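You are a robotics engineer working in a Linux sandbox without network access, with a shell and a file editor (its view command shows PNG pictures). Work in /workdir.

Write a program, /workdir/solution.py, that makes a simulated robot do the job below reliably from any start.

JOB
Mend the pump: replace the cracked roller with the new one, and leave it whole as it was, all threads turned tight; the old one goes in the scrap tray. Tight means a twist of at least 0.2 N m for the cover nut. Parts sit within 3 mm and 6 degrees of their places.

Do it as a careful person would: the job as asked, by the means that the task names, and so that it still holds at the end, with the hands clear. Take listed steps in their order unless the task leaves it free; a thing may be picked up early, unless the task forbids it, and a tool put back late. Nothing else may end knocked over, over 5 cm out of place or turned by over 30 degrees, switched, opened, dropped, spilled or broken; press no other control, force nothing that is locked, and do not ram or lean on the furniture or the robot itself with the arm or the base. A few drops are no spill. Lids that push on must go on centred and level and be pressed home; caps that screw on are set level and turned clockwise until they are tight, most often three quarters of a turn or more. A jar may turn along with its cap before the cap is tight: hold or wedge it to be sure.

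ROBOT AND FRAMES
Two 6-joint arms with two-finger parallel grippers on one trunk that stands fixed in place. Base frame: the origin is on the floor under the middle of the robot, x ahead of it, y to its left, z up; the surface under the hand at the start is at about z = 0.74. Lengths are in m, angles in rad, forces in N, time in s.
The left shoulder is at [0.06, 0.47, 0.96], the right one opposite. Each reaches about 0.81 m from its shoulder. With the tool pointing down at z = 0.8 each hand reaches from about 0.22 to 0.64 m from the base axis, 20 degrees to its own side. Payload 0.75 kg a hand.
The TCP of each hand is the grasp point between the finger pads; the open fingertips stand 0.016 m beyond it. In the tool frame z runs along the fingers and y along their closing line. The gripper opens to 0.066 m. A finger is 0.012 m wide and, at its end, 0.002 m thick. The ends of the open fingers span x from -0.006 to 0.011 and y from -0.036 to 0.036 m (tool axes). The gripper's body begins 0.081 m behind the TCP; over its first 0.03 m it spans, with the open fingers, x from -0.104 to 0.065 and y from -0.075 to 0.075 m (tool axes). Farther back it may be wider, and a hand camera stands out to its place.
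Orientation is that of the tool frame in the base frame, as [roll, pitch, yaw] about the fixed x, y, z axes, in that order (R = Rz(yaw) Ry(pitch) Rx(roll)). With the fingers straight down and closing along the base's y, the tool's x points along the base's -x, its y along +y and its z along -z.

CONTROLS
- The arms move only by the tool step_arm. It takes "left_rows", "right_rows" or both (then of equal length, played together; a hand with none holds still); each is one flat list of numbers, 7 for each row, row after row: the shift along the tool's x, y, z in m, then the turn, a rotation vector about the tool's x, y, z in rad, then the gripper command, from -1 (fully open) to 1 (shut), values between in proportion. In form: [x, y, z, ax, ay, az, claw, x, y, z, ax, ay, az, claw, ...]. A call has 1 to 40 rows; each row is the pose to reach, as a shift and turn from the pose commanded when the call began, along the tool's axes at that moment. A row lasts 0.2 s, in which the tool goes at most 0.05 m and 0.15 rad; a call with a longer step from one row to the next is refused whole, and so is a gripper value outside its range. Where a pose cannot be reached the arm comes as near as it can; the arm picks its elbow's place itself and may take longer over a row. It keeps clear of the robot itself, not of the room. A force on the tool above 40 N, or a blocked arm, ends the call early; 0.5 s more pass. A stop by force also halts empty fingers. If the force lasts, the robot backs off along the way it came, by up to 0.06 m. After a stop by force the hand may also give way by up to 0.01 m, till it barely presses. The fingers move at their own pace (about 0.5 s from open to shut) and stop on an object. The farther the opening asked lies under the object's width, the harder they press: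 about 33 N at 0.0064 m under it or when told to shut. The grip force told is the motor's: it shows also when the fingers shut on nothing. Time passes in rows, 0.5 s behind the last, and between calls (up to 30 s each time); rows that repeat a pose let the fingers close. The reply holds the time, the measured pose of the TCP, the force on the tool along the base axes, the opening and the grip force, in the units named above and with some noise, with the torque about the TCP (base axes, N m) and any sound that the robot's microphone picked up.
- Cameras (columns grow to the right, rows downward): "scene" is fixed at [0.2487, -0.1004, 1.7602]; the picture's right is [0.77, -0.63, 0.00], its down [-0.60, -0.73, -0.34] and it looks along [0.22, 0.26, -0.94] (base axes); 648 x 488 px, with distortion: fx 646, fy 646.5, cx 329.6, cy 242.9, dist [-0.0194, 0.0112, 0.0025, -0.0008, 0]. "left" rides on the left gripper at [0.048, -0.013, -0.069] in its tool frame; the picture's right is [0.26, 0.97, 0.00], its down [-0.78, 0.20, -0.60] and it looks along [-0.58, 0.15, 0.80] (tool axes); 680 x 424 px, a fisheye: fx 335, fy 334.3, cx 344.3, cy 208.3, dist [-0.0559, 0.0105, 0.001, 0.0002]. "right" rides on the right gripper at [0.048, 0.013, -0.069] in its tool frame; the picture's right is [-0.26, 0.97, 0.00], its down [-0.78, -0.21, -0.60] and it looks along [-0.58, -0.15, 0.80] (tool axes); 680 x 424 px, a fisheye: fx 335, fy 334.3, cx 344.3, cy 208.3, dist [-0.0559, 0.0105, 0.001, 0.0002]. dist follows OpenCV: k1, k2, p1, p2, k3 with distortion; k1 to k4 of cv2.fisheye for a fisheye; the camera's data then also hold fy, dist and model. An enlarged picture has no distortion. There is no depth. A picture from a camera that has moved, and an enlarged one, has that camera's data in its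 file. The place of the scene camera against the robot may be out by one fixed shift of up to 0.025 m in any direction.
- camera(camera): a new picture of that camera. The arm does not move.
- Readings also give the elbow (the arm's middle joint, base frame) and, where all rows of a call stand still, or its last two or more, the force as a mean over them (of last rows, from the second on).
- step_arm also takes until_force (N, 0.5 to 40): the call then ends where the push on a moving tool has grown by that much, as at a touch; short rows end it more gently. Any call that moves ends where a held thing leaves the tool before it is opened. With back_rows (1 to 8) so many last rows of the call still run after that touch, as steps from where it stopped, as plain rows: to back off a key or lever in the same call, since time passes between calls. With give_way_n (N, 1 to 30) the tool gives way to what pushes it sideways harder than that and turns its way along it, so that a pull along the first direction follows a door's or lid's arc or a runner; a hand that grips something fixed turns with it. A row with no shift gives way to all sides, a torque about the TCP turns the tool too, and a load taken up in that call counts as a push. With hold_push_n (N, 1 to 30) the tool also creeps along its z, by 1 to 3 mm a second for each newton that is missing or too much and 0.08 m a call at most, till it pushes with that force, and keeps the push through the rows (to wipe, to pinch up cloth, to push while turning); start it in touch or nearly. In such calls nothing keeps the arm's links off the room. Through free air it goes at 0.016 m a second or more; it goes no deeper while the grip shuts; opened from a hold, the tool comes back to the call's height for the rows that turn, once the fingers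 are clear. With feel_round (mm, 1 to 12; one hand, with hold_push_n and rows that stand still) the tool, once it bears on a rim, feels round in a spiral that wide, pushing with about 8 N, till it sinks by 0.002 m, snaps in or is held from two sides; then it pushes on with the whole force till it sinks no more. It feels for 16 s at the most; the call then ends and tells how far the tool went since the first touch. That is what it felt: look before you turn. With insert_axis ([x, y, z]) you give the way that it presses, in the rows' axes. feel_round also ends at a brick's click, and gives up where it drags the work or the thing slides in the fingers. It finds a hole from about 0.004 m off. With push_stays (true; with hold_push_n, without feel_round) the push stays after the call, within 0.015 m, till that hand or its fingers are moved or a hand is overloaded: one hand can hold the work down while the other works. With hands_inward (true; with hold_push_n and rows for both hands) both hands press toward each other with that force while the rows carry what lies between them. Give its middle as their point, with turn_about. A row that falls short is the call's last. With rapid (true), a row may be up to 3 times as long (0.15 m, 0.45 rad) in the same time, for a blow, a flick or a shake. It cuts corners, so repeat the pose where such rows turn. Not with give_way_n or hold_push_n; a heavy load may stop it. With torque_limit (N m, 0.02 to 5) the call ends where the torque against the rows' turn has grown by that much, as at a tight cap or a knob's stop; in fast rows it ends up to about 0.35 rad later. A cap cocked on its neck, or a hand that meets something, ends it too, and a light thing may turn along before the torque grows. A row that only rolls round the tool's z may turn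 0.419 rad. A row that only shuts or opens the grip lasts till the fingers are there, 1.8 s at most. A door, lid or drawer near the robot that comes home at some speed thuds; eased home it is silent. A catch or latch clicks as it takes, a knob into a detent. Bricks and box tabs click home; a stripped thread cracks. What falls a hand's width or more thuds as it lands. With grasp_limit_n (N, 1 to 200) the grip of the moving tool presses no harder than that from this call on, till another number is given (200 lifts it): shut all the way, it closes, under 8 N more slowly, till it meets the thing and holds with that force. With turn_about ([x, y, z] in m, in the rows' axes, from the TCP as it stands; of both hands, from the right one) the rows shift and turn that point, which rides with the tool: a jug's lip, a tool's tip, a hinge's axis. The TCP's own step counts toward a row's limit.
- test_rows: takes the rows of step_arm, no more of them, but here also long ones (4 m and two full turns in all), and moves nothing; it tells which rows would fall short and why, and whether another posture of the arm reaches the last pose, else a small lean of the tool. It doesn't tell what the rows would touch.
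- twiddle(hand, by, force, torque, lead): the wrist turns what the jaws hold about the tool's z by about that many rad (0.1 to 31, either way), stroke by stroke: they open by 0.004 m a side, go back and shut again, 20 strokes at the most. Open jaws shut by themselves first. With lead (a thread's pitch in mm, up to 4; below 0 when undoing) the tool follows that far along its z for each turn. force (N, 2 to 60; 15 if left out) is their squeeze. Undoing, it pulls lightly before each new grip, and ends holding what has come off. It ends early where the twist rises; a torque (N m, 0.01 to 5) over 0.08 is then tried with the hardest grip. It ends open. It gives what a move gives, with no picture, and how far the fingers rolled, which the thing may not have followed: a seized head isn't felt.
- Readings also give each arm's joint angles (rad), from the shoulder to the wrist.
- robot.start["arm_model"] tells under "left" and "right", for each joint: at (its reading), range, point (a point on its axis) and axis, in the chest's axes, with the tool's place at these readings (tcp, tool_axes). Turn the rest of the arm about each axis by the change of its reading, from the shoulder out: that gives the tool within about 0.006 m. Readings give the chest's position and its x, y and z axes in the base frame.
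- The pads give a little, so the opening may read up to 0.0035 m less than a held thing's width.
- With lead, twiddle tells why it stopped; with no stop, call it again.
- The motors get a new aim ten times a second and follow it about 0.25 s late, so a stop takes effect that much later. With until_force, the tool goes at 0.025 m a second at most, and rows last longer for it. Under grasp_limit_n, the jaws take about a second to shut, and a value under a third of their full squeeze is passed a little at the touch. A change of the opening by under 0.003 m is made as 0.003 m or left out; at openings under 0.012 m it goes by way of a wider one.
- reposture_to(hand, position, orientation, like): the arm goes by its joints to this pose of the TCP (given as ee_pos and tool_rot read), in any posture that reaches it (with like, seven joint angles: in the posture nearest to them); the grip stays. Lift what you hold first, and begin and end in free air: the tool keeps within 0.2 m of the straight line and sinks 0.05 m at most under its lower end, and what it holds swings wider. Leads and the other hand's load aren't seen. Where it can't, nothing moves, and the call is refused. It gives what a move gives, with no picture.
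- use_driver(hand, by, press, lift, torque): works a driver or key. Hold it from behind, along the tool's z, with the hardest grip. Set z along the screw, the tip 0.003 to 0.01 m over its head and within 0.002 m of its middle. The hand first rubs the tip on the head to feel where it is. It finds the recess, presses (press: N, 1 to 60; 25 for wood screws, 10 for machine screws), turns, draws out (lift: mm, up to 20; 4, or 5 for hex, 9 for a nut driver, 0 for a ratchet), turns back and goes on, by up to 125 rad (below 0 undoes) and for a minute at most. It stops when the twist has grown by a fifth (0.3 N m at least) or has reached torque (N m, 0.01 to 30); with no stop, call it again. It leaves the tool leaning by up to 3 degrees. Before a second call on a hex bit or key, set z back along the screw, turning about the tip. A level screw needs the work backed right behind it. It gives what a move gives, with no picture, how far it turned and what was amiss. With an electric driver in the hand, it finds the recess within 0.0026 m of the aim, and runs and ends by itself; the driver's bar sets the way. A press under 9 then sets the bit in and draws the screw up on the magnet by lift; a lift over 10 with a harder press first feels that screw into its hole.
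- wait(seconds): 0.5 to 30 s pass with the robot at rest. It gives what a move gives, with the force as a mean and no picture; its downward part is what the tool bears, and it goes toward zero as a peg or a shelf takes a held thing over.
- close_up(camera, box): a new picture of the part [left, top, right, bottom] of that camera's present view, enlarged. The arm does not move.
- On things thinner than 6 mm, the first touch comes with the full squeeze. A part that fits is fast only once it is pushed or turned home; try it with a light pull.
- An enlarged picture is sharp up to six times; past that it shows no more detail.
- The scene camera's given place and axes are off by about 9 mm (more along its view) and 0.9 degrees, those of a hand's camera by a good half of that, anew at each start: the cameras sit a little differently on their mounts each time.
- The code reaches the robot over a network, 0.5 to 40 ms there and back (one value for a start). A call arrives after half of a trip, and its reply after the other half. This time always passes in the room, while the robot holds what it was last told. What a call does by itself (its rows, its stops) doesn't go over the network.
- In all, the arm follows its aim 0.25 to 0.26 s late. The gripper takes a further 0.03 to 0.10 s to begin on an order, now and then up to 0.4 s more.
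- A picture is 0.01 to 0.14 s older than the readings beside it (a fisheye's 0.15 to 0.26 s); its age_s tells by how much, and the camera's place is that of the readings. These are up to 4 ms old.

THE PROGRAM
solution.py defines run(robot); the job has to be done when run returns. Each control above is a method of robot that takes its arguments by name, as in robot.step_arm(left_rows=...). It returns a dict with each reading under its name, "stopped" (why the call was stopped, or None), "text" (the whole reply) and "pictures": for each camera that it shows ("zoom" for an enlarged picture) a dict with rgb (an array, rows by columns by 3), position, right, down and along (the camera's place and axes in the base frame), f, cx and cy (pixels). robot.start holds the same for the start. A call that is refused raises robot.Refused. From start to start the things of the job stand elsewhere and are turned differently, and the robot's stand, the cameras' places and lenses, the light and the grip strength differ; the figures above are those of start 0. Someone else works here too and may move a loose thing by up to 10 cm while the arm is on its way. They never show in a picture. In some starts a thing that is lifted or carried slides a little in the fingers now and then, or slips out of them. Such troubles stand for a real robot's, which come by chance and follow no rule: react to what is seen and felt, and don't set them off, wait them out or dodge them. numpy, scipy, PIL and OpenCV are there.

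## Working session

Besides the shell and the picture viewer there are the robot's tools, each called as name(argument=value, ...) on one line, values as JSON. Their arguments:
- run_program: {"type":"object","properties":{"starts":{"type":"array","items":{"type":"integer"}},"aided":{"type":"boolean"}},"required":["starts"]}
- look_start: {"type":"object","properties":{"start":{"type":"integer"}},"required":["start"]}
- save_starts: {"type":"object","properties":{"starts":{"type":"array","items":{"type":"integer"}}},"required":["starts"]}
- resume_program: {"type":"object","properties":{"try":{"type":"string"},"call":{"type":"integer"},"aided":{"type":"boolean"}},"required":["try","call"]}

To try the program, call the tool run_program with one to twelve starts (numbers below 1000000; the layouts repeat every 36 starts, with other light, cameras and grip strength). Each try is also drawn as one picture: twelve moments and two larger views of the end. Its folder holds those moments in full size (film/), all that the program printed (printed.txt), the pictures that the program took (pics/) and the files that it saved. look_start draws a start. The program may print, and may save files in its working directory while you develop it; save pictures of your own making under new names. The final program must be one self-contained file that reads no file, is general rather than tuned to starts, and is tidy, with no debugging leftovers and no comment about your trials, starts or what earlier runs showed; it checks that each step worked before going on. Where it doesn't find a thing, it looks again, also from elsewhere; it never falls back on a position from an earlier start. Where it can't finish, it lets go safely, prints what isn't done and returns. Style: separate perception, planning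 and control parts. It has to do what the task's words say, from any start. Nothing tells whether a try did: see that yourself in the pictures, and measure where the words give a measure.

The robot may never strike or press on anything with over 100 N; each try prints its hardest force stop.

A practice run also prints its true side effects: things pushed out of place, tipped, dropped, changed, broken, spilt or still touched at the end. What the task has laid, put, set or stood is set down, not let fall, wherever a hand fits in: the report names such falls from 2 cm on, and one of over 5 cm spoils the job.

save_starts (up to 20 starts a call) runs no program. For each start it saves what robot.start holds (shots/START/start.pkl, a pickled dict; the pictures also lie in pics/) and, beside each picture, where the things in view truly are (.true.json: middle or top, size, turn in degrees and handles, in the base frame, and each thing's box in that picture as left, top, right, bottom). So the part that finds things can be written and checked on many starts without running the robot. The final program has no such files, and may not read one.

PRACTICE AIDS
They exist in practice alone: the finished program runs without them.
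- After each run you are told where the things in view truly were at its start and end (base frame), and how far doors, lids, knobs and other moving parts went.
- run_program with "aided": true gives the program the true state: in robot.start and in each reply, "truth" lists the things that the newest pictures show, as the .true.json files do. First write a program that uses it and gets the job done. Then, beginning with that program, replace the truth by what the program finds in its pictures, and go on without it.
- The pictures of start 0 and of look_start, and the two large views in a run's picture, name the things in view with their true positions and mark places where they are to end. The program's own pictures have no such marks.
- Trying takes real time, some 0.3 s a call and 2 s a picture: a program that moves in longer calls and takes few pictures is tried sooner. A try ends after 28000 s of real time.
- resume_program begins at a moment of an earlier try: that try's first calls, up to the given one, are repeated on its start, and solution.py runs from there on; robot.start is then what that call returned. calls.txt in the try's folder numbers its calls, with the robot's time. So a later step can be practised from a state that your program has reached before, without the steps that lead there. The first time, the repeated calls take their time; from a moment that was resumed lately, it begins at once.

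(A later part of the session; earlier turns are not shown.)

```bash
cd /workdir; cat src/a_geometry.py src/a_kin.py src/b_shapes.py
```

```text
"""Mend the dosing pump: swap the cracked roller for the new one and close the pump up again.

Parts of the program: geometry, shapes of the things, perception, planning, control, the job.
All poses are in the base frame as the working arm reads it. The hand camera tells where the
pump and the parts lie in that frame, afresh at every place, which cancels the arm's own errors.
"""
import math
from dataclasses import dataclass, field, replace
from functools import cache, partial

import cv2
import numpy as np
from scipy import ndimage
from scipy.spatial import ConvexHull
from scipy.spatial.transform import Rotation

# ============================================================================ geometry

MM = 0.001
DEG = math.pi / 180
UP = np.array([0.0, 0.0, 1.0])


def unit(v):
    v = np.asarray(v, float)
    return v / np.maximum(np.linalg.norm(v, axis=-1, keepdims=True), 1e-12)


def norm(v):
    return float(np.linalg.norm(v))


def wrap(angle, period=2 * math.pi):
    return (angle + period / 2) % period - period / 2


def ramp(values, low, high):
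    return np.clip((values - low) / (high - low), 0, 1)


def circle(radius, count, first=0.0):
    angles = first + np.arange(count) * 2 * math.pi / count
    return radius * np.column_stack([np.cos(angles), np.sin(angles)])


def rot(vector):
    return Rotation.from_rotvec(np.asarray(vector, float)).as_matrix()


def rot_z(angle):
    return rot(UP * angle)


def upright(heading):
    """The tool's axes with the fingers down and its camera on the side of this heading."""
    return rot_z(heading) @ np.diag([1.0, -1.0, -1.0])


def rotvec(matrix):
    return Rotation.from_matrix(matrix).as_rotvec()


def swing(a, b):
    """The smallest rotation that takes direction a to direction b."""
    axis = np.cross(a, b)
    return rot(unit(axis) * math.atan2(norm(axis), float(np.dot(a, b))))


def angle_between(a, b):
    return math.atan2(norm(np.cross(a, b)), float(np.dot(a, b)))


class Pose:
    """A rigid transform: place p and axes R."""

    def __init__(self, p=(0, 0, 0), R=np.eye(3)):
        self.p, self.R = np.array(p, float), np.array(R, float)

    def __matmul__(self, other):
        return Pose(self.R @ other.p + self.p, self.R @ other.R)

    def __call__(self, points):
        return np.asarray(points, float) @ self.R.T + self.p

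    def inverse(self):
        return Pose(-self.R.T @ self.p, self.R.T)

    def shifted(self, shift):
        return Pose(self.p + shift, self.R)

    def raised(self, height):
        return self.shifted(UP * height)

    def spun(self, angle):
        return Pose(self.p, rot_z(angle) @ self.R)

    def turned(self, vector, about):
        turn = rot(vector)
        return Pose(about + turn @ (self.p - about), turn @ self.R)

    @property
    def axis(self):
        return self.R[:, 2]

    @property
    def yaw(self):
        return math.atan2(self.R[1, 0], self.R[0, 0])


class Chain:
    """The kinematics of one arm, from the model that the robot gives."""

    def __init__(self, model, chest):
        self.used = [j for j, axis in enumerate(model["axis"]) if norm(axis) > 0]
        self.at = np.array(model["at"])[self.used]
        self.range = np.array(model["range"])[self.used]
        self.points = chest(np.array(model["point"])[self.used])
        self.axes = unit(np.array(model["axis"])[self.used] @ chest.R.T)
        self.tool = chest @ Pose(model["tcp"], rot(rotvec(np.array(model["tool_axes"]).T)))
        self.shoulder = self.points[1]
        self.reach = norm(self.points[2] - self.points[1]) + norm(self.points[4] - self.points[2])
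        self.wrist_length = norm(self.tool.p - self.points[4])

    def forward(self, q):
        """The tool's pose and the Jacobian (shift, turn) at joint angles q."""
        turns = Rotation.from_rotvec(self.axes * (q - self.at)[:, None]).as_matrix()
        p, R, points, axes = np.zeros(3), np.eye(3), [], []
        for point, axis, turn in zip(self.points, self.axes, turns):
            points.append(R @ point + p)
            axes.append(R @ axis)
            p, R = p + R @ (point - turn @ point), R @ turn
        pose = Pose(p, R) @ self.tool
        return pose, np.vstack([np.cross(axes, pose.p - np.array(points)).T, np.array(axes).T])

    def inverse(self, target, q):
        """The joint angles near q that give the pose, or come nearest to it."""
        for _ in range(30):
            pose, jacobian = self.forward(q)
            miss = difference(target, pose)
            if np.abs(miss).max() < 1e-6:
                break
            damping = 1e-7 + 0.05 * miss[:3] @ miss[:3]
            step = np.linalg.solve(jacobian.T @ jacobian + damping * np.eye(6), jacobian.T @ miss)
            q = q + step / max(1.0, np.abs(step).max() / 0.4)
        return q

    def spare_reach(self, pose):
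        """How much farther from the shoulder the wrist could go."""
        return self.reach - norm(pose.p - self.wrist_length * pose.axis - self.shoulder)


def difference(a, b):
    """Shift and turn that take pose b to pose a."""
    return np.concatenate([a.p - b.p, rotvec(a.R @ b.R.T)])


def nudged(pose, change, pivot):
    return pose.turned(change[3:], pivot).shifted(change[:3])


def spread(shift, turn, axes=np.eye(3)):
    """A covariance of shift and turn from their sizes along and about the given axes."""
    frame = np.kron(np.eye(2), axes)
    return frame @ np.diag(np.concatenate([np.ones(3) * shift, np.ones(3) * turn]) ** 2) @ frame.T


# ============================================================================ shapes of the things

COLOURS = {
    "board": (65, 100, 135), "white": (200, 197, 182), "dark": (62, 62, 62), "black": (42, 42, 42),
    "red": (150, 55, 50), "steel": (140, 148, 152), "roller": (172, 172, 166), "brown": (100, 72, 48),
    "yellow": (170, 135, 15), "tube": (170, 160, 130), "hole": (25, 25, 25), "unknown": (0, 0, 0),
    "glass": (0, 0, 0),
}
MATERIALS = list(COLOURS)
PALETTE = np.array([COLOURS[name] for name in MATERIALS], float)


@dataclass(frozen=True)
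class Prism:
    """An upright prism with round corners (a cylinder where half is zero), in mm."""
    colour: str
    radius: float
    bottom: float
    top: float
    at: tuple = (0.0, 0.0)
    half: tuple = (0.0, 0.0)
    fillet: float = 0.0
    bore: float = 0.0
    weight: float = 1.0
    spacing: float = 2.0

    def moved(self, x, y, z):
        return replace(self, at=(self.at[0] + x, self.at[1] + y), bottom=self.bottom + z, top=self.top + z)

    def distance(self, points):
        """How far points lie outside the cross-section."""
        x, y = (np.abs(points[:, k] - self.at[k]) - self.half[k] for k in (0, 1))
        return np.hypot(np.maximum(x, 0), np.maximum(y, 0)) + np.minimum(np.maximum(x, y), 0) - self.radius

    def skin(self):
        flat = self.outline(self.radius)[0]
        return np.vstack([np.column_stack([flat, np.full(len(flat), z)]) for z in (self.bottom, self.top)])

    def outline(self, radius):
        """Points round the cross-section, and their outward normals."""
        a, b = self.half
        count = max(5, int(self.radius * math.pi / 2 / self.spacing))
        points, normals = [], []
        for k, corner in enumerate(np.array([(a, b), (-a, b), (-a, -b), (a, -b)])):
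            angles = (k + (np.arange(count) + 0.5) / count) * math.pi / 2
            arc = np.column_stack([np.cos(angles), np.sin(angles)])
            points.append(corner + radius * arc)
            normals.append(arc)
            side = np.round([-math.sin(k * math.pi / 2), math.cos(k * math.pi / 2)])
            steps = np.arange(self.spacing / 2, 2 * (b if k % 2 else a), self.spacing)
            points.append(corner + radius * side + np.outer(steps, [-side[1], side[0]]))
            normals.append(np.tile(side, (len(steps), 1)))
        return np.vstack(points) + self.at, np.vstack(normals)

    def edges(self, eye):
        """The outer contour as seen from eye: points and outward normals."""
        points, normals = [], []
        flat, out = self.outline(self.radius - self.fillet)
        for level, sign in ((self.top - self.fillet, 1), (self.bottom + self.fillet, -1)):
            across = np.sum((eye[:2] - flat) * out, axis=1)
            along = sign * (eye[2] - level)
            spread = np.arccos(np.clip(self.fillet / np.hypot(across, along), -1, 1))
            for side in (1, -1):
                phi = wrap(np.arctan2(along, across) + side * spread)
                ok = (phi >= 0) & (phi <= math.pi / 2)
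                n = np.column_stack([out[ok] * np.cos(phi[ok])[:, None], sign * np.sin(phi[ok])])
                points.append(np.column_stack([flat[ok], np.full(ok.sum(), level)]) + self.fillet * n)
                normals.append(n)
        levels = np.arange(self.bottom + self.fillet + 0.75, self.top - self.fillet - 0.5, self.spacing)
        for signs in np.array([(1, 1), (-1, 1), (-1, -1), (1, -1)]):
            centre = signs * self.half + self.at
            to_eye = eye[:2] - centre
            if norm(to_eye) > self.radius:
                for side in (1, -1):
                    phi = math.atan2(to_eye[1], to_eye[0]) + side * math.acos(self.radius / norm(to_eye))
                    n = np.array([math.cos(phi), math.sin(phi), 0.0])
                    if np.all(n[:2] * signs >= 0):
                        points.append(np.append(centre, 0) + self.radius * n + np.outer(levels, UP))
                        normals.append(np.tile(n, (len(levels), 1)))
        return np.vstack(points), np.vstack(normals)

    def hit(self, eye, rays):
        """How far along each ray it is first met (inf if never)."""
        start = eye - (*self.at, (self.top + self.bottom) / 2)
        size = np.array([self.half[0] + self.radius, self.half[1] + self.radius, (self.top - self.bottom) / 2])
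        size = size - 0.15 * self.fillet
        safe = np.where(np.abs(rays) < 1e-9, 1e-9, rays)
        first, second = (-size - start) / safe, (size - start) / safe
        enter, leave = np.minimum(first, second).max(axis=1), np.maximum(first, second).min(axis=1)
        if self.half == (0.0, 0.0):
            a = np.sum(safe[:, :2] ** 2, axis=1)
            middle = -(safe[:, :2] @ start[:2]) / a
            gap = start[:2] @ start[:2] / a - middle ** 2
            width = np.sqrt(np.maximum(self.radius ** 2 / a - gap, 0))
            enter, leave = np.maximum(enter, middle - width), np.minimum(leave, middle + width)
            width = np.sqrt(np.maximum(self.bore ** 2 / a - gap, 0))
            enter = np.where(np.abs(enter - middle) < width, middle + width, enter)
        return np.where((enter < leave) & (enter > 0), enter, np.inf)


class Hull:
    """A convex solid, in mm, that only hides things."""
    colour, weight = "unknown", 0.0

    def __init__(self, corners):
        self.corners = np.array(corners, float)
        self.planes = np.unique(ConvexHull(corners).equations.round(6), axis=0)

    def skin(self):
        return np.linspace(self.corners[:, None], self.corners, 12).reshape(-1, 3)

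    def hit(self, eye, rays):
        slope = rays @ self.planes[:, :3].T
        slope = np.where(np.abs(slope) < 1e-9, 1e-9, slope)
        t = -(self.planes[:, :3] @ eye + self.planes[:, 3]) / slope
        enter = np.where(slope < 0, t, -np.inf).max(axis=1)
        leave = np.where(slope > 0, t, np.inf).min(axis=1)
        return np.where((enter < leave) & (leave > 0), np.maximum(enter, 0), np.inf)


@dataclass(frozen=True)
class Ridge:
    """A straight contour, in mm, with the solid on the side away from outward."""
    start: tuple
    end: tuple
    outward: tuple
    colour: str = "black"
    weight: float = 1.0
    spacing: float = 0.7

    def edges(self, eye):
        start, end = np.array(self.start, float), np.array(self.end, float)
        points = np.linspace(start, end, max(6, int(norm(end - start) / self.spacing)))[1:-1]
        n = unit(np.cross(end - start, eye - points))
        return points, n * np.sign(n @ self.outward)[:, None]

    def hit(self, eye, rays):
        return np.full(len(rays), np.inf)


@dataclass(frozen=True)
class Rim:
    """A level circle, in mm, that is lighter (shade 1) or darker (shade -1) inside than outside."""
    radius: float
    level: float
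    shade: int
    at: tuple = (0.0, 0.0)
    near_side_only: bool = False
    colour: str = "hole"
    weight: float = 1.0

    def moved(self, x, y, z):
        return replace(self, at=(self.at[0] + x, self.at[1] + y), level=self.level + z)

    def edges(self, eye):
        out = circle(1.0, int(6 * self.radius))
        points = np.column_stack([self.radius * out + self.at, np.full(len(out), self.level)])
        out = np.column_stack([out, np.zeros(len(out))])
        n = unit(np.cross(np.cross(UP, out), eye - points))
        n *= np.sign(np.sum(n * out, axis=1))[:, None]
        shown = (np.sum(unit(eye - points) * out, axis=1) > 0.1) | (not self.near_side_only)
        return points[shown], n[shown]

    def hit(self, eye, rays):
        return np.full(len(rays), np.inf)


@dataclass
class Body:
    """Solids that move together; the pose is in m."""
    solids: list
    pose: Pose = field(default_factory=Pose)


@dataclass(frozen=True)
class Probe:
    """Points, in mm, that show a tint (sign 1) or do not (sign -1) at one of some heights."""
    tint: str
    sign: int
    heights: tuple
    points: np.ndarray


@dataclass(frozen=True, eq=False)
class Kind:
    """What a thing looks like and how it is held. Its origin is the middle of its foot; sizes in mm."""
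    solids: list
    probes: list
    symmetry: float = 0.0
    width: float = 0.0
    grip_level: float = 0.0

    @property
    def prisms(self):
        return [solid for solid in self.solids if isinstance(solid, Prism)]

    @property
    def radius(self):
        return max(norm(np.abs(solid.at) + solid.half) + solid.radius for solid in self.prisms)

    @property
    def height(self):
        return max(solid.top for solid in self.prisms)


def mirrored(*points):
    return np.array([(sx * x, sy * y) for x, y in points for sx in (1, -1) for sy in (1, -1)], float)


def disc_probes(tint, inner, outer, top):
    return [Probe(tint, 1, (top,), np.vstack([circle(radius, 12) for radius in inner])),
            Probe("board", 1, (top,), circle(outer, 16))]


def roller_kind(colour, tint):
    return Kind([Prism(colour, 11, 0, 30, spacing=1), Rim(4.3, 30, -1), Rim(11, 30, 1, near_side_only=True)],
                disc_probes(tint, (7.5,), 16, 30), width=21, grip_level=34)


STUD_X, STUD_TOP, PIN_TOP, SHAFT_TOP = 82.0, 112.0, 119.0, 143.0
PINS = circle(25.0, 3, 270 * DEG)

DRIVE = Kind(
    [Prism("white", 6, 3, 75, half=(99, 64), fillet=6, spacing=3), Prism("dark", 52.9, 75, 94.8, bore=42),
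     Prism("dark", 0.01, 0, 15, at=(0, -70), half=(103, 1.5), weight=0),
     Ridge((-94, -70.3, 64.5), (94, -70.3, 64.5), (0, 0, 1), "dark", weight=0.3, spacing=3),
     Prism("tube", 41, 75, 88, bore=36.5, weight=0), Prism("steel", 36, 75, 82, weight=0),
     Prism("steel", 4, 82, SHAFT_TOP, weight=0),
     *(solid for side in (1, -1) for solid in (
         Prism("dark", 0.01, 75, 94, at=(side * 62, 0), half=(12, 7.87)),
         Prism("dark", 11.9, 75, 94.8, at=(side * STUD_X, 0)),
         Prism("steel", 3, 95, STUD_TOP, at=(side * STUD_X, 0), weight=0),
         Prism("tube", 3, 82, 88, at=(side * 39, 54), half=(0, 20), weight=0)))],
    [Probe("light", 1, (75,), mirrored((92, 57), (92, 35), (65, 57), (70, 40), (30, 60))),
     Probe("dark", 1, (95,), np.vstack([mirrored((82, 5), (66, 0)), circle(48, 12)])),
     Probe("board", 1, (0, 75), mirrored((118, 20), (118, 60), (95, 83), (55, 83), (20, 83)))],
    symmetry=math.pi)
NUT = Kind([Prism("black", 12.72, 4.6, 15.3, spacing=1), Prism("black", 8, 0, 4.6, weight=0)],
           disc_probes("dark", (8,), 18, 15), width=24, grip_level=22.5)
CAP = Kind([Prism("red", 11.9, 0, 16.2, fillet=1.5, spacing=1)],
           disc_probes("red", (3, 8), 17, 16), width=23, grip_level=19)
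PLATE = Kind([Prism("steel", 33, 0, 4, spacing=1.5), Prism("steel", 11, 4, 21, weight=0), Rim(4.7, 21, -1),
              *(Rim(4, 4, -1, tuple(pin)) for pin in PINS)],
             disc_probes("light", (17, 28), 39, 4), symmetry=120 * DEG, width=21, grip_level=23)
COVER = Kind([Prism("black", 3.1, 61.2, 79.2, half=(16.76, 3.83), fillet=3.1, spacing=1),
              Prism("glass", 47, 5, 61, weight=0),
              *(Prism("glass", 53 - abs(x) / 2, 0, 5, at=(x, 0), weight=0) for x in (-82, -55, -28, 0, 28, 55, 82))],
             [Probe("dark", 1, (78,), mirrored((3, 3), (9, 3), (15, 3))),
              Probe("dark", -1, (61, 79), mirrored((26, 3), (5, 13), (16, 13)))],
             symmetry=math.pi, width=13, grip_level=83)
ROLLER = roller_kind("roller", "light")
CRACKED_ROLLER = roller_kind("brown", "brown")
TRAY = Kind([Prism("yellow", 8, 0, 26, half=(42, 32))],
            [Probe("yellow", 1, (4, 26), mirrored((44, 12), (44, 32), (25, 34), (8, 34), (20, 20))),
             Probe("yellow", -1, (0, 26), mirrored((57, 12), (57, 32), (38, 47), (12, 47)))],
            symmetry=math.pi)
TRAY_FLOOR = 4.0


def finger_ridges(opening):
    """The contours of the two fingertips, in the tool frame."""
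    y = opening / MM / 2 - 0.07
    return [ridge for s in (1, -1) for ridge in (
        Ridge((8.24, s * y, 16), (-0.69, s * y, 16), (0, -s, 1)),
        Ridge((-1.55, s * (y + 0.1), 15), (-9.76, s * (y + 2.3), -8), (-1, -s, 0)),
        Ridge((8.94, s * (y + 2.33), 15), (12.34, s * (y + 9.59), -2), (1, s * 0.2, 1)))]


def finger_hulls(opening, margin=0.8):
    """The room that the two fingers take up, in the tool frame."""
    y, m = opening / MM / 2, margin
    tip = [(x, dy, 16 + m) for x in (-1.2 - m, 8.7 + m) for dy in (-m, 2 + m)]
    waist = [(x, dy, -32) for x in (-19 - m, 18.4 + m) for dy in (4.5 - m, 22.7 + m)]
    root = [(x, dy, z) for x in (-28, 32) for dy in (6, 32) for z in (-38, -75)]
    return [Hull([(x, s * (y + dy), z) for x, dy, z in corners])
            for s in (1, -1) for corners in (tip + waist, waist + root)]


@cache
def hand_points(opening):
    """Points on the fingers, the gripper's body and its camera, in the tool frame (m)."""
    depths, points = (0, 25, 45, 55, 70), []
    for depth in range(0, 81, 8):
        near, far, thick = (np.interp(depth, depths, sizes) for sizes in (
            (9, 14, 18, 23, 28), (-1, -10, -19.5, -23, -28), (2, 13, 22, 25.5, 27)))
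        points += [(x, s * (opening / MM / 2 + y), 16 - depth) for x in np.linspace(far, near, 5)
                   for y in (0.096 * depth, thick) for s in (1, -1)]
    for xs, half_width, z in (((-32, 32), 75, -72), ((-104, -40), 28, -95), ((40, 65), 24, -61)):
        points += [(x, y, z) for x in np.linspace(*xs, 6) for y in np.linspace(-half_width, half_width, half_width // 6)]
    return np.array(points) * MM
```

```bash
cd /workdir; cat src/c_fit.py src/c_search.py src/d_calib.py
```

```text
# ============================================================================ perception: pictures and contours

class View:
    """One picture with its lens and the pose of its camera (x right, y down, z ahead)."""

    def __init__(self, picture, pose=None):
        self.rgb = np.asarray(picture["rgb"], np.float32)
        self.smooth = cv2.GaussianBlur(self.rgb, (0, 0), 0.8)
        self.pose = pose or camera_pose(picture)
        self.focal = np.array([picture["f"], picture.get("fy", picture["f"])], float)
        self.centre = np.array([picture["cx"], picture["cy"]], float) - PIXEL_MIDDLE
        self.model, self.dist = picture.get("model"), np.asarray(picture.get("dist", np.zeros(5)), float)
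        self.size = np.array(self.rgb.shape[1::-1])

    def project(self, points):
        """Pixels of points; far outside the picture for those that the lens cannot see."""
        local = (np.asarray(points, float) - self.pose.p) @ self.pose.R
        xy = local[..., :2] / np.maximum(local[..., 2:], 1e-6)
        r = np.maximum(np.linalg.norm(xy, axis=-1, keepdims=True), 1e-9)
        if self.model == "fisheye":
            theta = np.arctan(r)
            xy = xy / r * theta * np.polyval([*self.dist[3::-1], 1], theta ** 2)
            xy = np.where(theta > FISHEYE_RIM, 1e3, xy)
        elif self.model:
            k1, k2, p1, p2 = self.dist[:4]
            x, y = xy[..., :1], xy[..., 1:]
            skew = np.concatenate([2 * p1 * x * y + p2 * (r ** 2 + 2 * x ** 2),
                                   2 * p2 * x * y + p1 * (r ** 2 + 2 * y ** 2)], axis=-1)
            xy = np.where(r > 1.2, 1e3, xy * (1 + k1 * r ** 2 + k2 * r ** 4) + skew)
        return xy * self.focal + self.centre

    def inside(self, pixels, margin=2):
        return np.all((pixels >= margin) & (pixels <= self.size - 1 - margin), axis=-1)

    def colours(self, pixels):
        """Colours at a 2-D array of pixels."""
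        grid = np.clip(pixels, -10, 5000).astype(np.float32)
        return cv2.remap(self.smooth, grid[..., 0], grid[..., 1], cv2.INTER_LINEAR, borderMode=cv2.BORDER_REPLICATE)


PIXEL_MIDDLE = 0.5
FISHEYE_RIM = 58 * DEG


def camera_pose(picture):
    axes = np.column_stack([picture["right"], picture["down"], picture["along"]])
    return Pose(picture["position"], rot(rotvec(axes)))


def cast(bodies, eye, rays, skip=None):
    """Distance to the first solid along each ray, and its material.

    skip is (body, numbers): for each ray, the one solid of that body that it passes through.
    """
    depth, material = np.full(len(rays), np.inf), np.zeros(len(rays), int)
    for body in bodies:
        start, local = body.pose.inverse()(eye) / MM, rays @ body.pose.R
        for number, solid in enumerate(body.solids):
            if solid.colour == "glass":
                continue
            t = solid.hit(start, local) * MM
            nearer = t < depth
            if skip is not None and body is skip[0]:
                nearer &= skip[1] != number
            depth[nearer], material[nearer] = t[nearer], MATERIALS.index(solid.colour)
    return depth, material


@dataclass
class Contour:
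    """Visible contour points of a body (in its frame) and the step in colour expected across each."""
    points: np.ndarray
    normals: np.ndarray
    step: np.ndarray
    weight: np.ndarray
    solid: np.ndarray

    def __getitem__(self, chosen):
        return Contour(*(values[chosen] for values in vars(self).values()))

    def __len__(self):
        return len(self.points)


def visible_contour(body, others, view):
    eye = view.pose.p
    local_eye = body.pose.inverse()(eye) / MM
    pieces = [(k, s, *s.edges(local_eye)) for k, s in enumerate(body.solids) if s.weight]
    points, normals = (np.concatenate([piece[i] for piece in pieces]) for i in (2, 3))
    number, own, weight, shade = np.vstack([
        np.tile([k, MATERIALS.index(s.colour), s.weight, getattr(s, "shade", 0)], (len(p), 1))
        for k, s, p, _ in pieces]).T
    number, own, points = number.astype(int), own.astype(int), points * MM
    probes = body.pose(points + 0.4 * MM * normals) - eye
    depth, behind = cast([body, *others], eye, unit(probes), (body, number))
    step = np.where(shade[:, None], shade[:, None] * PALETTE[MATERIALS.index("white")], PALETTE[own] - PALETTE[behind])
    strength = np.linalg.norm(step, axis=1)
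    on_board = (behind == 0) & (PALETTE[own].sum(axis=1) > 250)
    step[on_board] -= 0.7 * step[on_board].mean(axis=1, keepdims=True)
    keep = (depth > np.linalg.norm(probes, axis=1) - 1.5 * MM) & (strength > 55)
    keep &= ((behind != MATERIALS.index("unknown")) | (shade != 0)) & view.inside(view.project(body.pose(points)), 4)
    return Contour(points, normals, unit(step), weight, number)[keep]


def image_frame(contour, pose, view):
    """Pixels of the contour points and their outward normals in the picture."""
    points = pose(contour.points)
    along = np.cross(contour.normals @ pose.R.T, unit(points - view.pose.p))
    pixels = view.project(points)
    tangent = unit(view.project(points + 1e-5 * along) - pixels)
    normal = np.column_stack([tangent[:, 1], -tangent[:, 0]])
    outward = view.project(pose(contour.points + 1e-5 * contour.normals)) - pixels
    return pixels, normal * np.sign(np.sum(normal * outward, axis=1))[:, None]


def edge_responses(contour, pixels, normals, view, reach):
    """For each point, how well the picture steps as expected, from reach pixels inside to reach outside."""
    offsets = np.arange(-reach - 1, reach + 1.01, 0.5)
    spots = pixels[:, None] + offsets[:, None] * normals[:, None]
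    tangents = (normals[:, ::-1] * (1, -1))[:, None]
    colours = sum(view.colours(spots + side * tangents) for side in (-1.2, 0, 1.2)) / 3
    profile = np.einsum("nkc,nc->nk", colours, contour.step)
    slope = (profile[:, :-2] - profile[:, 2:]) * view.inside(spots[:, 1:-1], 1)
    return offsets[1:-1], slope / (colours.mean(axis=(1, 2))[:, None] + 25)


def find_edges(contour, pixels, normals, view, reach):
    """Offsets in pixels to the best edge near each point, and how far each can be trusted (0 to 1)."""
    offsets, response = edge_responses(contour, pixels, normals, view, reach)
    middle = response[:, 1:-1]
    peaks = (middle >= response[:, :-2]) & (middle > response[:, 2:]) & (middle > 0)
    score = np.where(peaks, np.sqrt(np.maximum(middle, 0)) * np.exp(-0.5 * (offsets[1:-1] / reach) ** 2), 0)
    rows, best = np.arange(len(pixels)), score.argmax(axis=1) + 1
    before, peak, after = (response[rows, best + i] for i in (-1, 0, 1))
    fine = 0.25 * (before - after) / np.minimum(before - 2 * peak + after, -1e-9)
    trust = np.clip((peak - 0.012) / 0.05, 0, 1) * (score.max(axis=1) > 0)
    return offsets[best] + np.clip(fine, -0.25, 0.25), trust


@dataclass
class Fit:
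    """A fitted pose, the share of the contour that was found, and the uncertainty (shift, turn)."""
    pose: Pose
    share: float
    count: int
    change: np.ndarray
    covariance: np.ndarray
    found: dict


def fit_body(body, others, views, doubt, pivot, reaches):
    """Move a body till its contour lies on the edges in the views.

    doubt is the covariance of its given pose at the pivot; reaches are the search ranges of the
    rounds, in pixels of a hand camera's plain picture.
    """
    stiffness = np.linalg.inv(doubt)
    change, result = np.zeros(6), Fit(body.pose, 0.0, 0, np.zeros(6), doubt, {})
    for reach in reaches:
        moved = Body(body.solids, nudged(body.pose, change, pivot))
        rows = []
        for view in views:
            contour = visible_contour(moved, others, view)
            if len(contour) < 5:
                continue
            scale = max(1.0, view.focal[0] / 335) ** (1.0 if reach > 3 else 0.5)
            pixels, normals = image_frame(contour, moved.pose, view)
            offsets, trust = find_edges(contour, pixels, normals, view, math.ceil(reach * scale))
            slopes = [np.sum((view.project(nudged(body.pose, change + d, pivot)(contour.points)) - pixels) * normals, 1)
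                      for d in np.eye(6) * 1e-5]
            slopes = np.column_stack(slopes) / 1e-5
            trust = trust * (np.abs(slopes).max(axis=1) < 1e6)
            rows.append(np.column_stack([slopes / scale, offsets / scale, trust, contour.weight, contour.solid]))
        if not rows:
            return result
        rows = np.vstack(rows)
        slopes, (offsets, trust, weight, solid) = rows[:, :6], rows[:, 6:].T
        step, noise = np.zeros(6), EDGE_NOISE * max(1.0, reach / 4)
        for width in np.geomspace(reach, max(0.5, reach / 6), 8):
            w = trust * weight / (1 + ((offsets - slopes @ step) / width) ** 2) ** 2 / noise ** 2
            information = slopes.T @ (slopes * w[:, None]) + stiffness
            step = np.linalg.solve(information, slopes.T @ (w * offsets) - stiffness @ change)
        change = change + step
        good = (np.abs(offsets - slopes @ step) < 1.0) & (trust > 0.1)
        found = {int(k): (int(good[solid == k].sum()), int((solid == k).sum())) for k in np.unique(solid)}
        result = Fit(nudged(body.pose, change, pivot), float(good.mean()), int(good.sum()), change,
                     np.linalg.inv(information), found)
    return result


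EDGE_NOISE = 1.0


# ============================================================================ perception: searching the bench by colour

CELL = 3 * MM
GRID = np.stack(np.meshgrid(np.arange(0.12, 0.78, CELL), np.arange(-0.36, 0.66, CELL), indexing="ij"), axis=-1)
BOARD_COLOUR = np.array([85.0, 115.0, 145.0])


def tints(view):
    """How much each pixel belongs to each class of colour, with the blue board as the white balance."""
    rgb = view.smooth + 3
    bluish = (rgb[..., 2] - rgb[..., 0] > 0.11 * rgb.sum(axis=2)) & (rgb.sum(axis=2) > 150)
    if bluish.sum() > 2000:
        rgb = rgb * (BOARD_COLOUR / np.percentile(rgb[bluish], 60, axis=0)).astype(np.float32)
    light = rgb.sum(axis=2) / BOARD_COLOUR.sum()
    r, g, b = np.moveaxis(rgb / rgb.sum(axis=2, keepdims=True), 2, 0)
    board = ramp(b - r, 0.09, 0.12) * ramp(light, 0.25, 0.35)
    grey = ramp(np.abs(b - r), 0.14, 0.09)
    return {"board": board,
            "light": grey * ramp(light, 0.72, 0.95),
            "dark": ramp(light, 0.8, 0.62) * (1 - board) * ramp(r - b, 0.2, 0.1),
            "red": ramp(r - g, 0.17, 0.24),
            "brown": ramp(r - b, 0.1, 0.17) * ramp(r - g, 0.24, 0.17) * ramp(r - g, 0.02, 0.05),
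            "yellow": ramp(g - b, 0.14, 0.2) * ramp(r - g, -0.02, 0.02)}


def open_pixels(view, hiders):
    """The part of a picture that the lens shows and that none of these bodies hides."""
    columns, rows = np.meshgrid(np.arange(view.size[0]), np.arange(view.size[1]))
    seen = np.hypot(columns - view.centre[0], rows - view.centre[1]) < 0.92 * view.focal[0] * FISHEYE_RIM
    hidden = np.zeros(seen.shape, np.uint8)
    for body in hiders:
        for solid in body.solids:
            if isinstance(solid, (Prism, Hull)):
                pixels = view.project(body.pose(solid.skin() * MM))
                pixels = pixels[np.abs(pixels).max(axis=1) < 2000].astype(np.int32)
                if len(pixels):
                    cv2.fillConvexPoly(hidden, cv2.convexHull(pixels), 1)
    return seen & (cv2.dilate(hidden, np.ones((5, 5), np.uint8)) == 0)


class Chart:
    """The tints of one view laid out on the bench's grid: 1 for yes, -1 for no, 0 where hidden."""

    def __init__(self, view, level, hiders):
        self.view, self.level, self.pixels = view, level, {}
        seen = open_pixels(view, hiders)
        self.votes = {name: ((2 * tint - 1) * seen).astype(np.float32) for name, tint in tints(view).items()}

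    def layer(self, tint, height):
        if height not in self.pixels:
            points = np.dstack([GRID, np.full(GRID.shape[:2], self.level + height * MM)])
            self.pixels[height] = np.clip(self.view.project(points), -10, 5000).astype(np.float32)
        return cv2.remap(self.votes[tint], self.pixels[height], None, cv2.INTER_LINEAR)

    def vote(self, tint, points):
        pixels = np.clip(self.view.project(points), -10, 5000).astype(np.float32)
        return float(cv2.remap(self.votes[tint], pixels[None], None, cv2.INTER_LINEAR).mean())

    def match(self, kind, bonus=0.0, count=1):
        """The best places for a thing of this kind, as (score, pose); bonus is added to the map of scores."""
        layers = [np.max([probe.sign * self.layer(probe.tint, z) for z in probe.heights], axis=0)
                  for probe in kind.probes]
        yaws = np.arange(0, math.pi, CELL * 2 / (kind.radius * MM)) if kind.symmetry == math.pi else [0.0]
        scores = np.zeros((len(yaws), *GRID.shape[:2]), np.float32)
        for score, yaw in zip(scores, yaws):
            for probe, layer in zip(kind.probes, layers):
                cells = np.round(probe.points @ rot_z(yaw)[:2, :2].T * MM / CELL).astype(int)
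                half = np.abs(cells).max()
                padded = np.pad(layer, half)
                for i, j in cells + half:
                    score += padded[i:i + layer.shape[0], j:j + layer.shape[1]] / (len(cells) * len(layers))
        best, found = scores.max(axis=0), []
        ranking = cv2.GaussianBlur(best, (0, 0), 0.8) + bonus
        for _ in range(count):
            i, j = np.unravel_index(ranking.argmax(), ranking.shape)
            found.append((float(best[i, j]), Pose([*GRID[i, j], self.level], rot_z(yaws[scores[:, i, j].argmax()]))))
            ranking = ranking - 9 * (np.linalg.norm(GRID - GRID[i, j], axis=2) < 20 * MM)
        return found


# ============================================================================ perception: where the hands truly are

BOARD_LEVEL = 0.75


class Calibration:
    """A Kalman filter over the errors of both arms and cameras and the place of the pump.

    For each arm: six joint offsets, the sag of three joints and six errors of the camera's mount.
    For the pump: x, y, z and yaw.
    """
    ARM = {"left": slice(0, 15), "right": slice(15, 30)}
    PUMP = slice(30, 34)
    FINGERTIP = np.array([0.0, 0.0, 10 * MM])
    LOCAL_DOUBT = spread(0.5 * MM, 0.12 * DEG)

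    def __init__(self, chains):
        self.chains, self.mounts = chains, {}
        arm = np.diag(np.array([1.5 * DEG] * 6 + [0.02] * 3 + [0.3 * MM] * 3 + [0.4 * DEG] * 3) ** 2)
        self.state, self.doubt = np.zeros(34), np.zeros((34, 34))
        self.state[32], self.doubt[32, 32] = BOARD_LEVEL, (6 * MM) ** 2
        for part in self.ARM.values():
            self.doubt[part, part] = arm

    def joint_errors(self, side, q, state=None):
        values = (self.state if state is None else state)[self.ARM[side]]
        lever = self.chains[side].forward(q)[1][2]
        errors = values[:6].copy()
        errors[[1, 2, 4]] += values[6:9] * (lever[[1, 2, 4]] - np.sign(lever[[1, 2, 4]]) * (0.45, 0.3, 0))
        return errors

    def tool(self, side, q, state=None):
        return self.chains[side].forward(q + self.joint_errors(side, q, state))[0]

    def camera(self, side, q, state=None):
        values = (self.state if state is None else state)[self.ARM[side]]
        return self.tool(side, q, state) @ nudged(self.mounts[side], values[9:], self.FINGERTIP)

    def pump(self, state=None):
        *place, yaw = (self.state if state is None else state)[self.PUMP]
        return Pose(place, rot_z(yaw))

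    def doubt_pump(self, shift, turn, pose=None):
        """Allow for the pump having moved by about so much, from where it was or from this pose."""
        if pose:
            self.state = np.concatenate([self.state[:30], pose.p[:2], [self.state[32], pose.yaw]])
        self.doubt = self.doubt + np.diag(np.concatenate([np.zeros(30), [shift, shift, 0, turn]]) ** 2)

    def expectation(self, side, q, pivot):
        """How the pump's seeming pose depends on the state, and the doubt about that pose."""
        camera, pump = self.camera(side, q), self.pump()
        local = pump.inverse()(pivot)
        slopes = np.zeros((6, 34))
        for k in np.r_[self.ARM[side], self.PUMP]:
            state = self.state + 1e-5 * (np.arange(34) == k)
            seeming = camera @ self.camera(side, q, state).inverse() @ self.pump(state)
            slopes[:, k] = np.concatenate([seeming(local) - pivot, rotvec(seeming.R @ pump.R.T)]) / 1e-5
        return slopes, slopes @ self.doubt @ slopes.T + self.LOCAL_DOUBT

    def learn(self, slopes, expected, fit):
        gain = self.doubt @ slopes.T @ np.linalg.inv(expected)
        self.state = self.state + gain @ fit.change
        self.doubt = self.doubt - gain @ (expected - fit.covariance) @ gain.T


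def fit_mount(views, opening):
    """Where the camera truly sits on the gripper, from the fingertips in its views (posed in the tool frame)."""
    fingers = Body(finger_ridges(opening))
    eye = views[0].pose
    tries = [fit_body(Body(fingers.solids, Pose(shift)), [], views, spread(5 * MM, 0.4 * DEG), eye.p,
                      (14, 10, 6, 4, 2, 2))
             for shift in [np.zeros(3)] + [eye.R @ d * 4.5 * MM for d in np.vstack([np.eye(3)[:2], -np.eye(3)[:2]])]]
    best = max(tries, key=lambda fit: fit.count)
    return best.pose.inverse() @ eye, best
```

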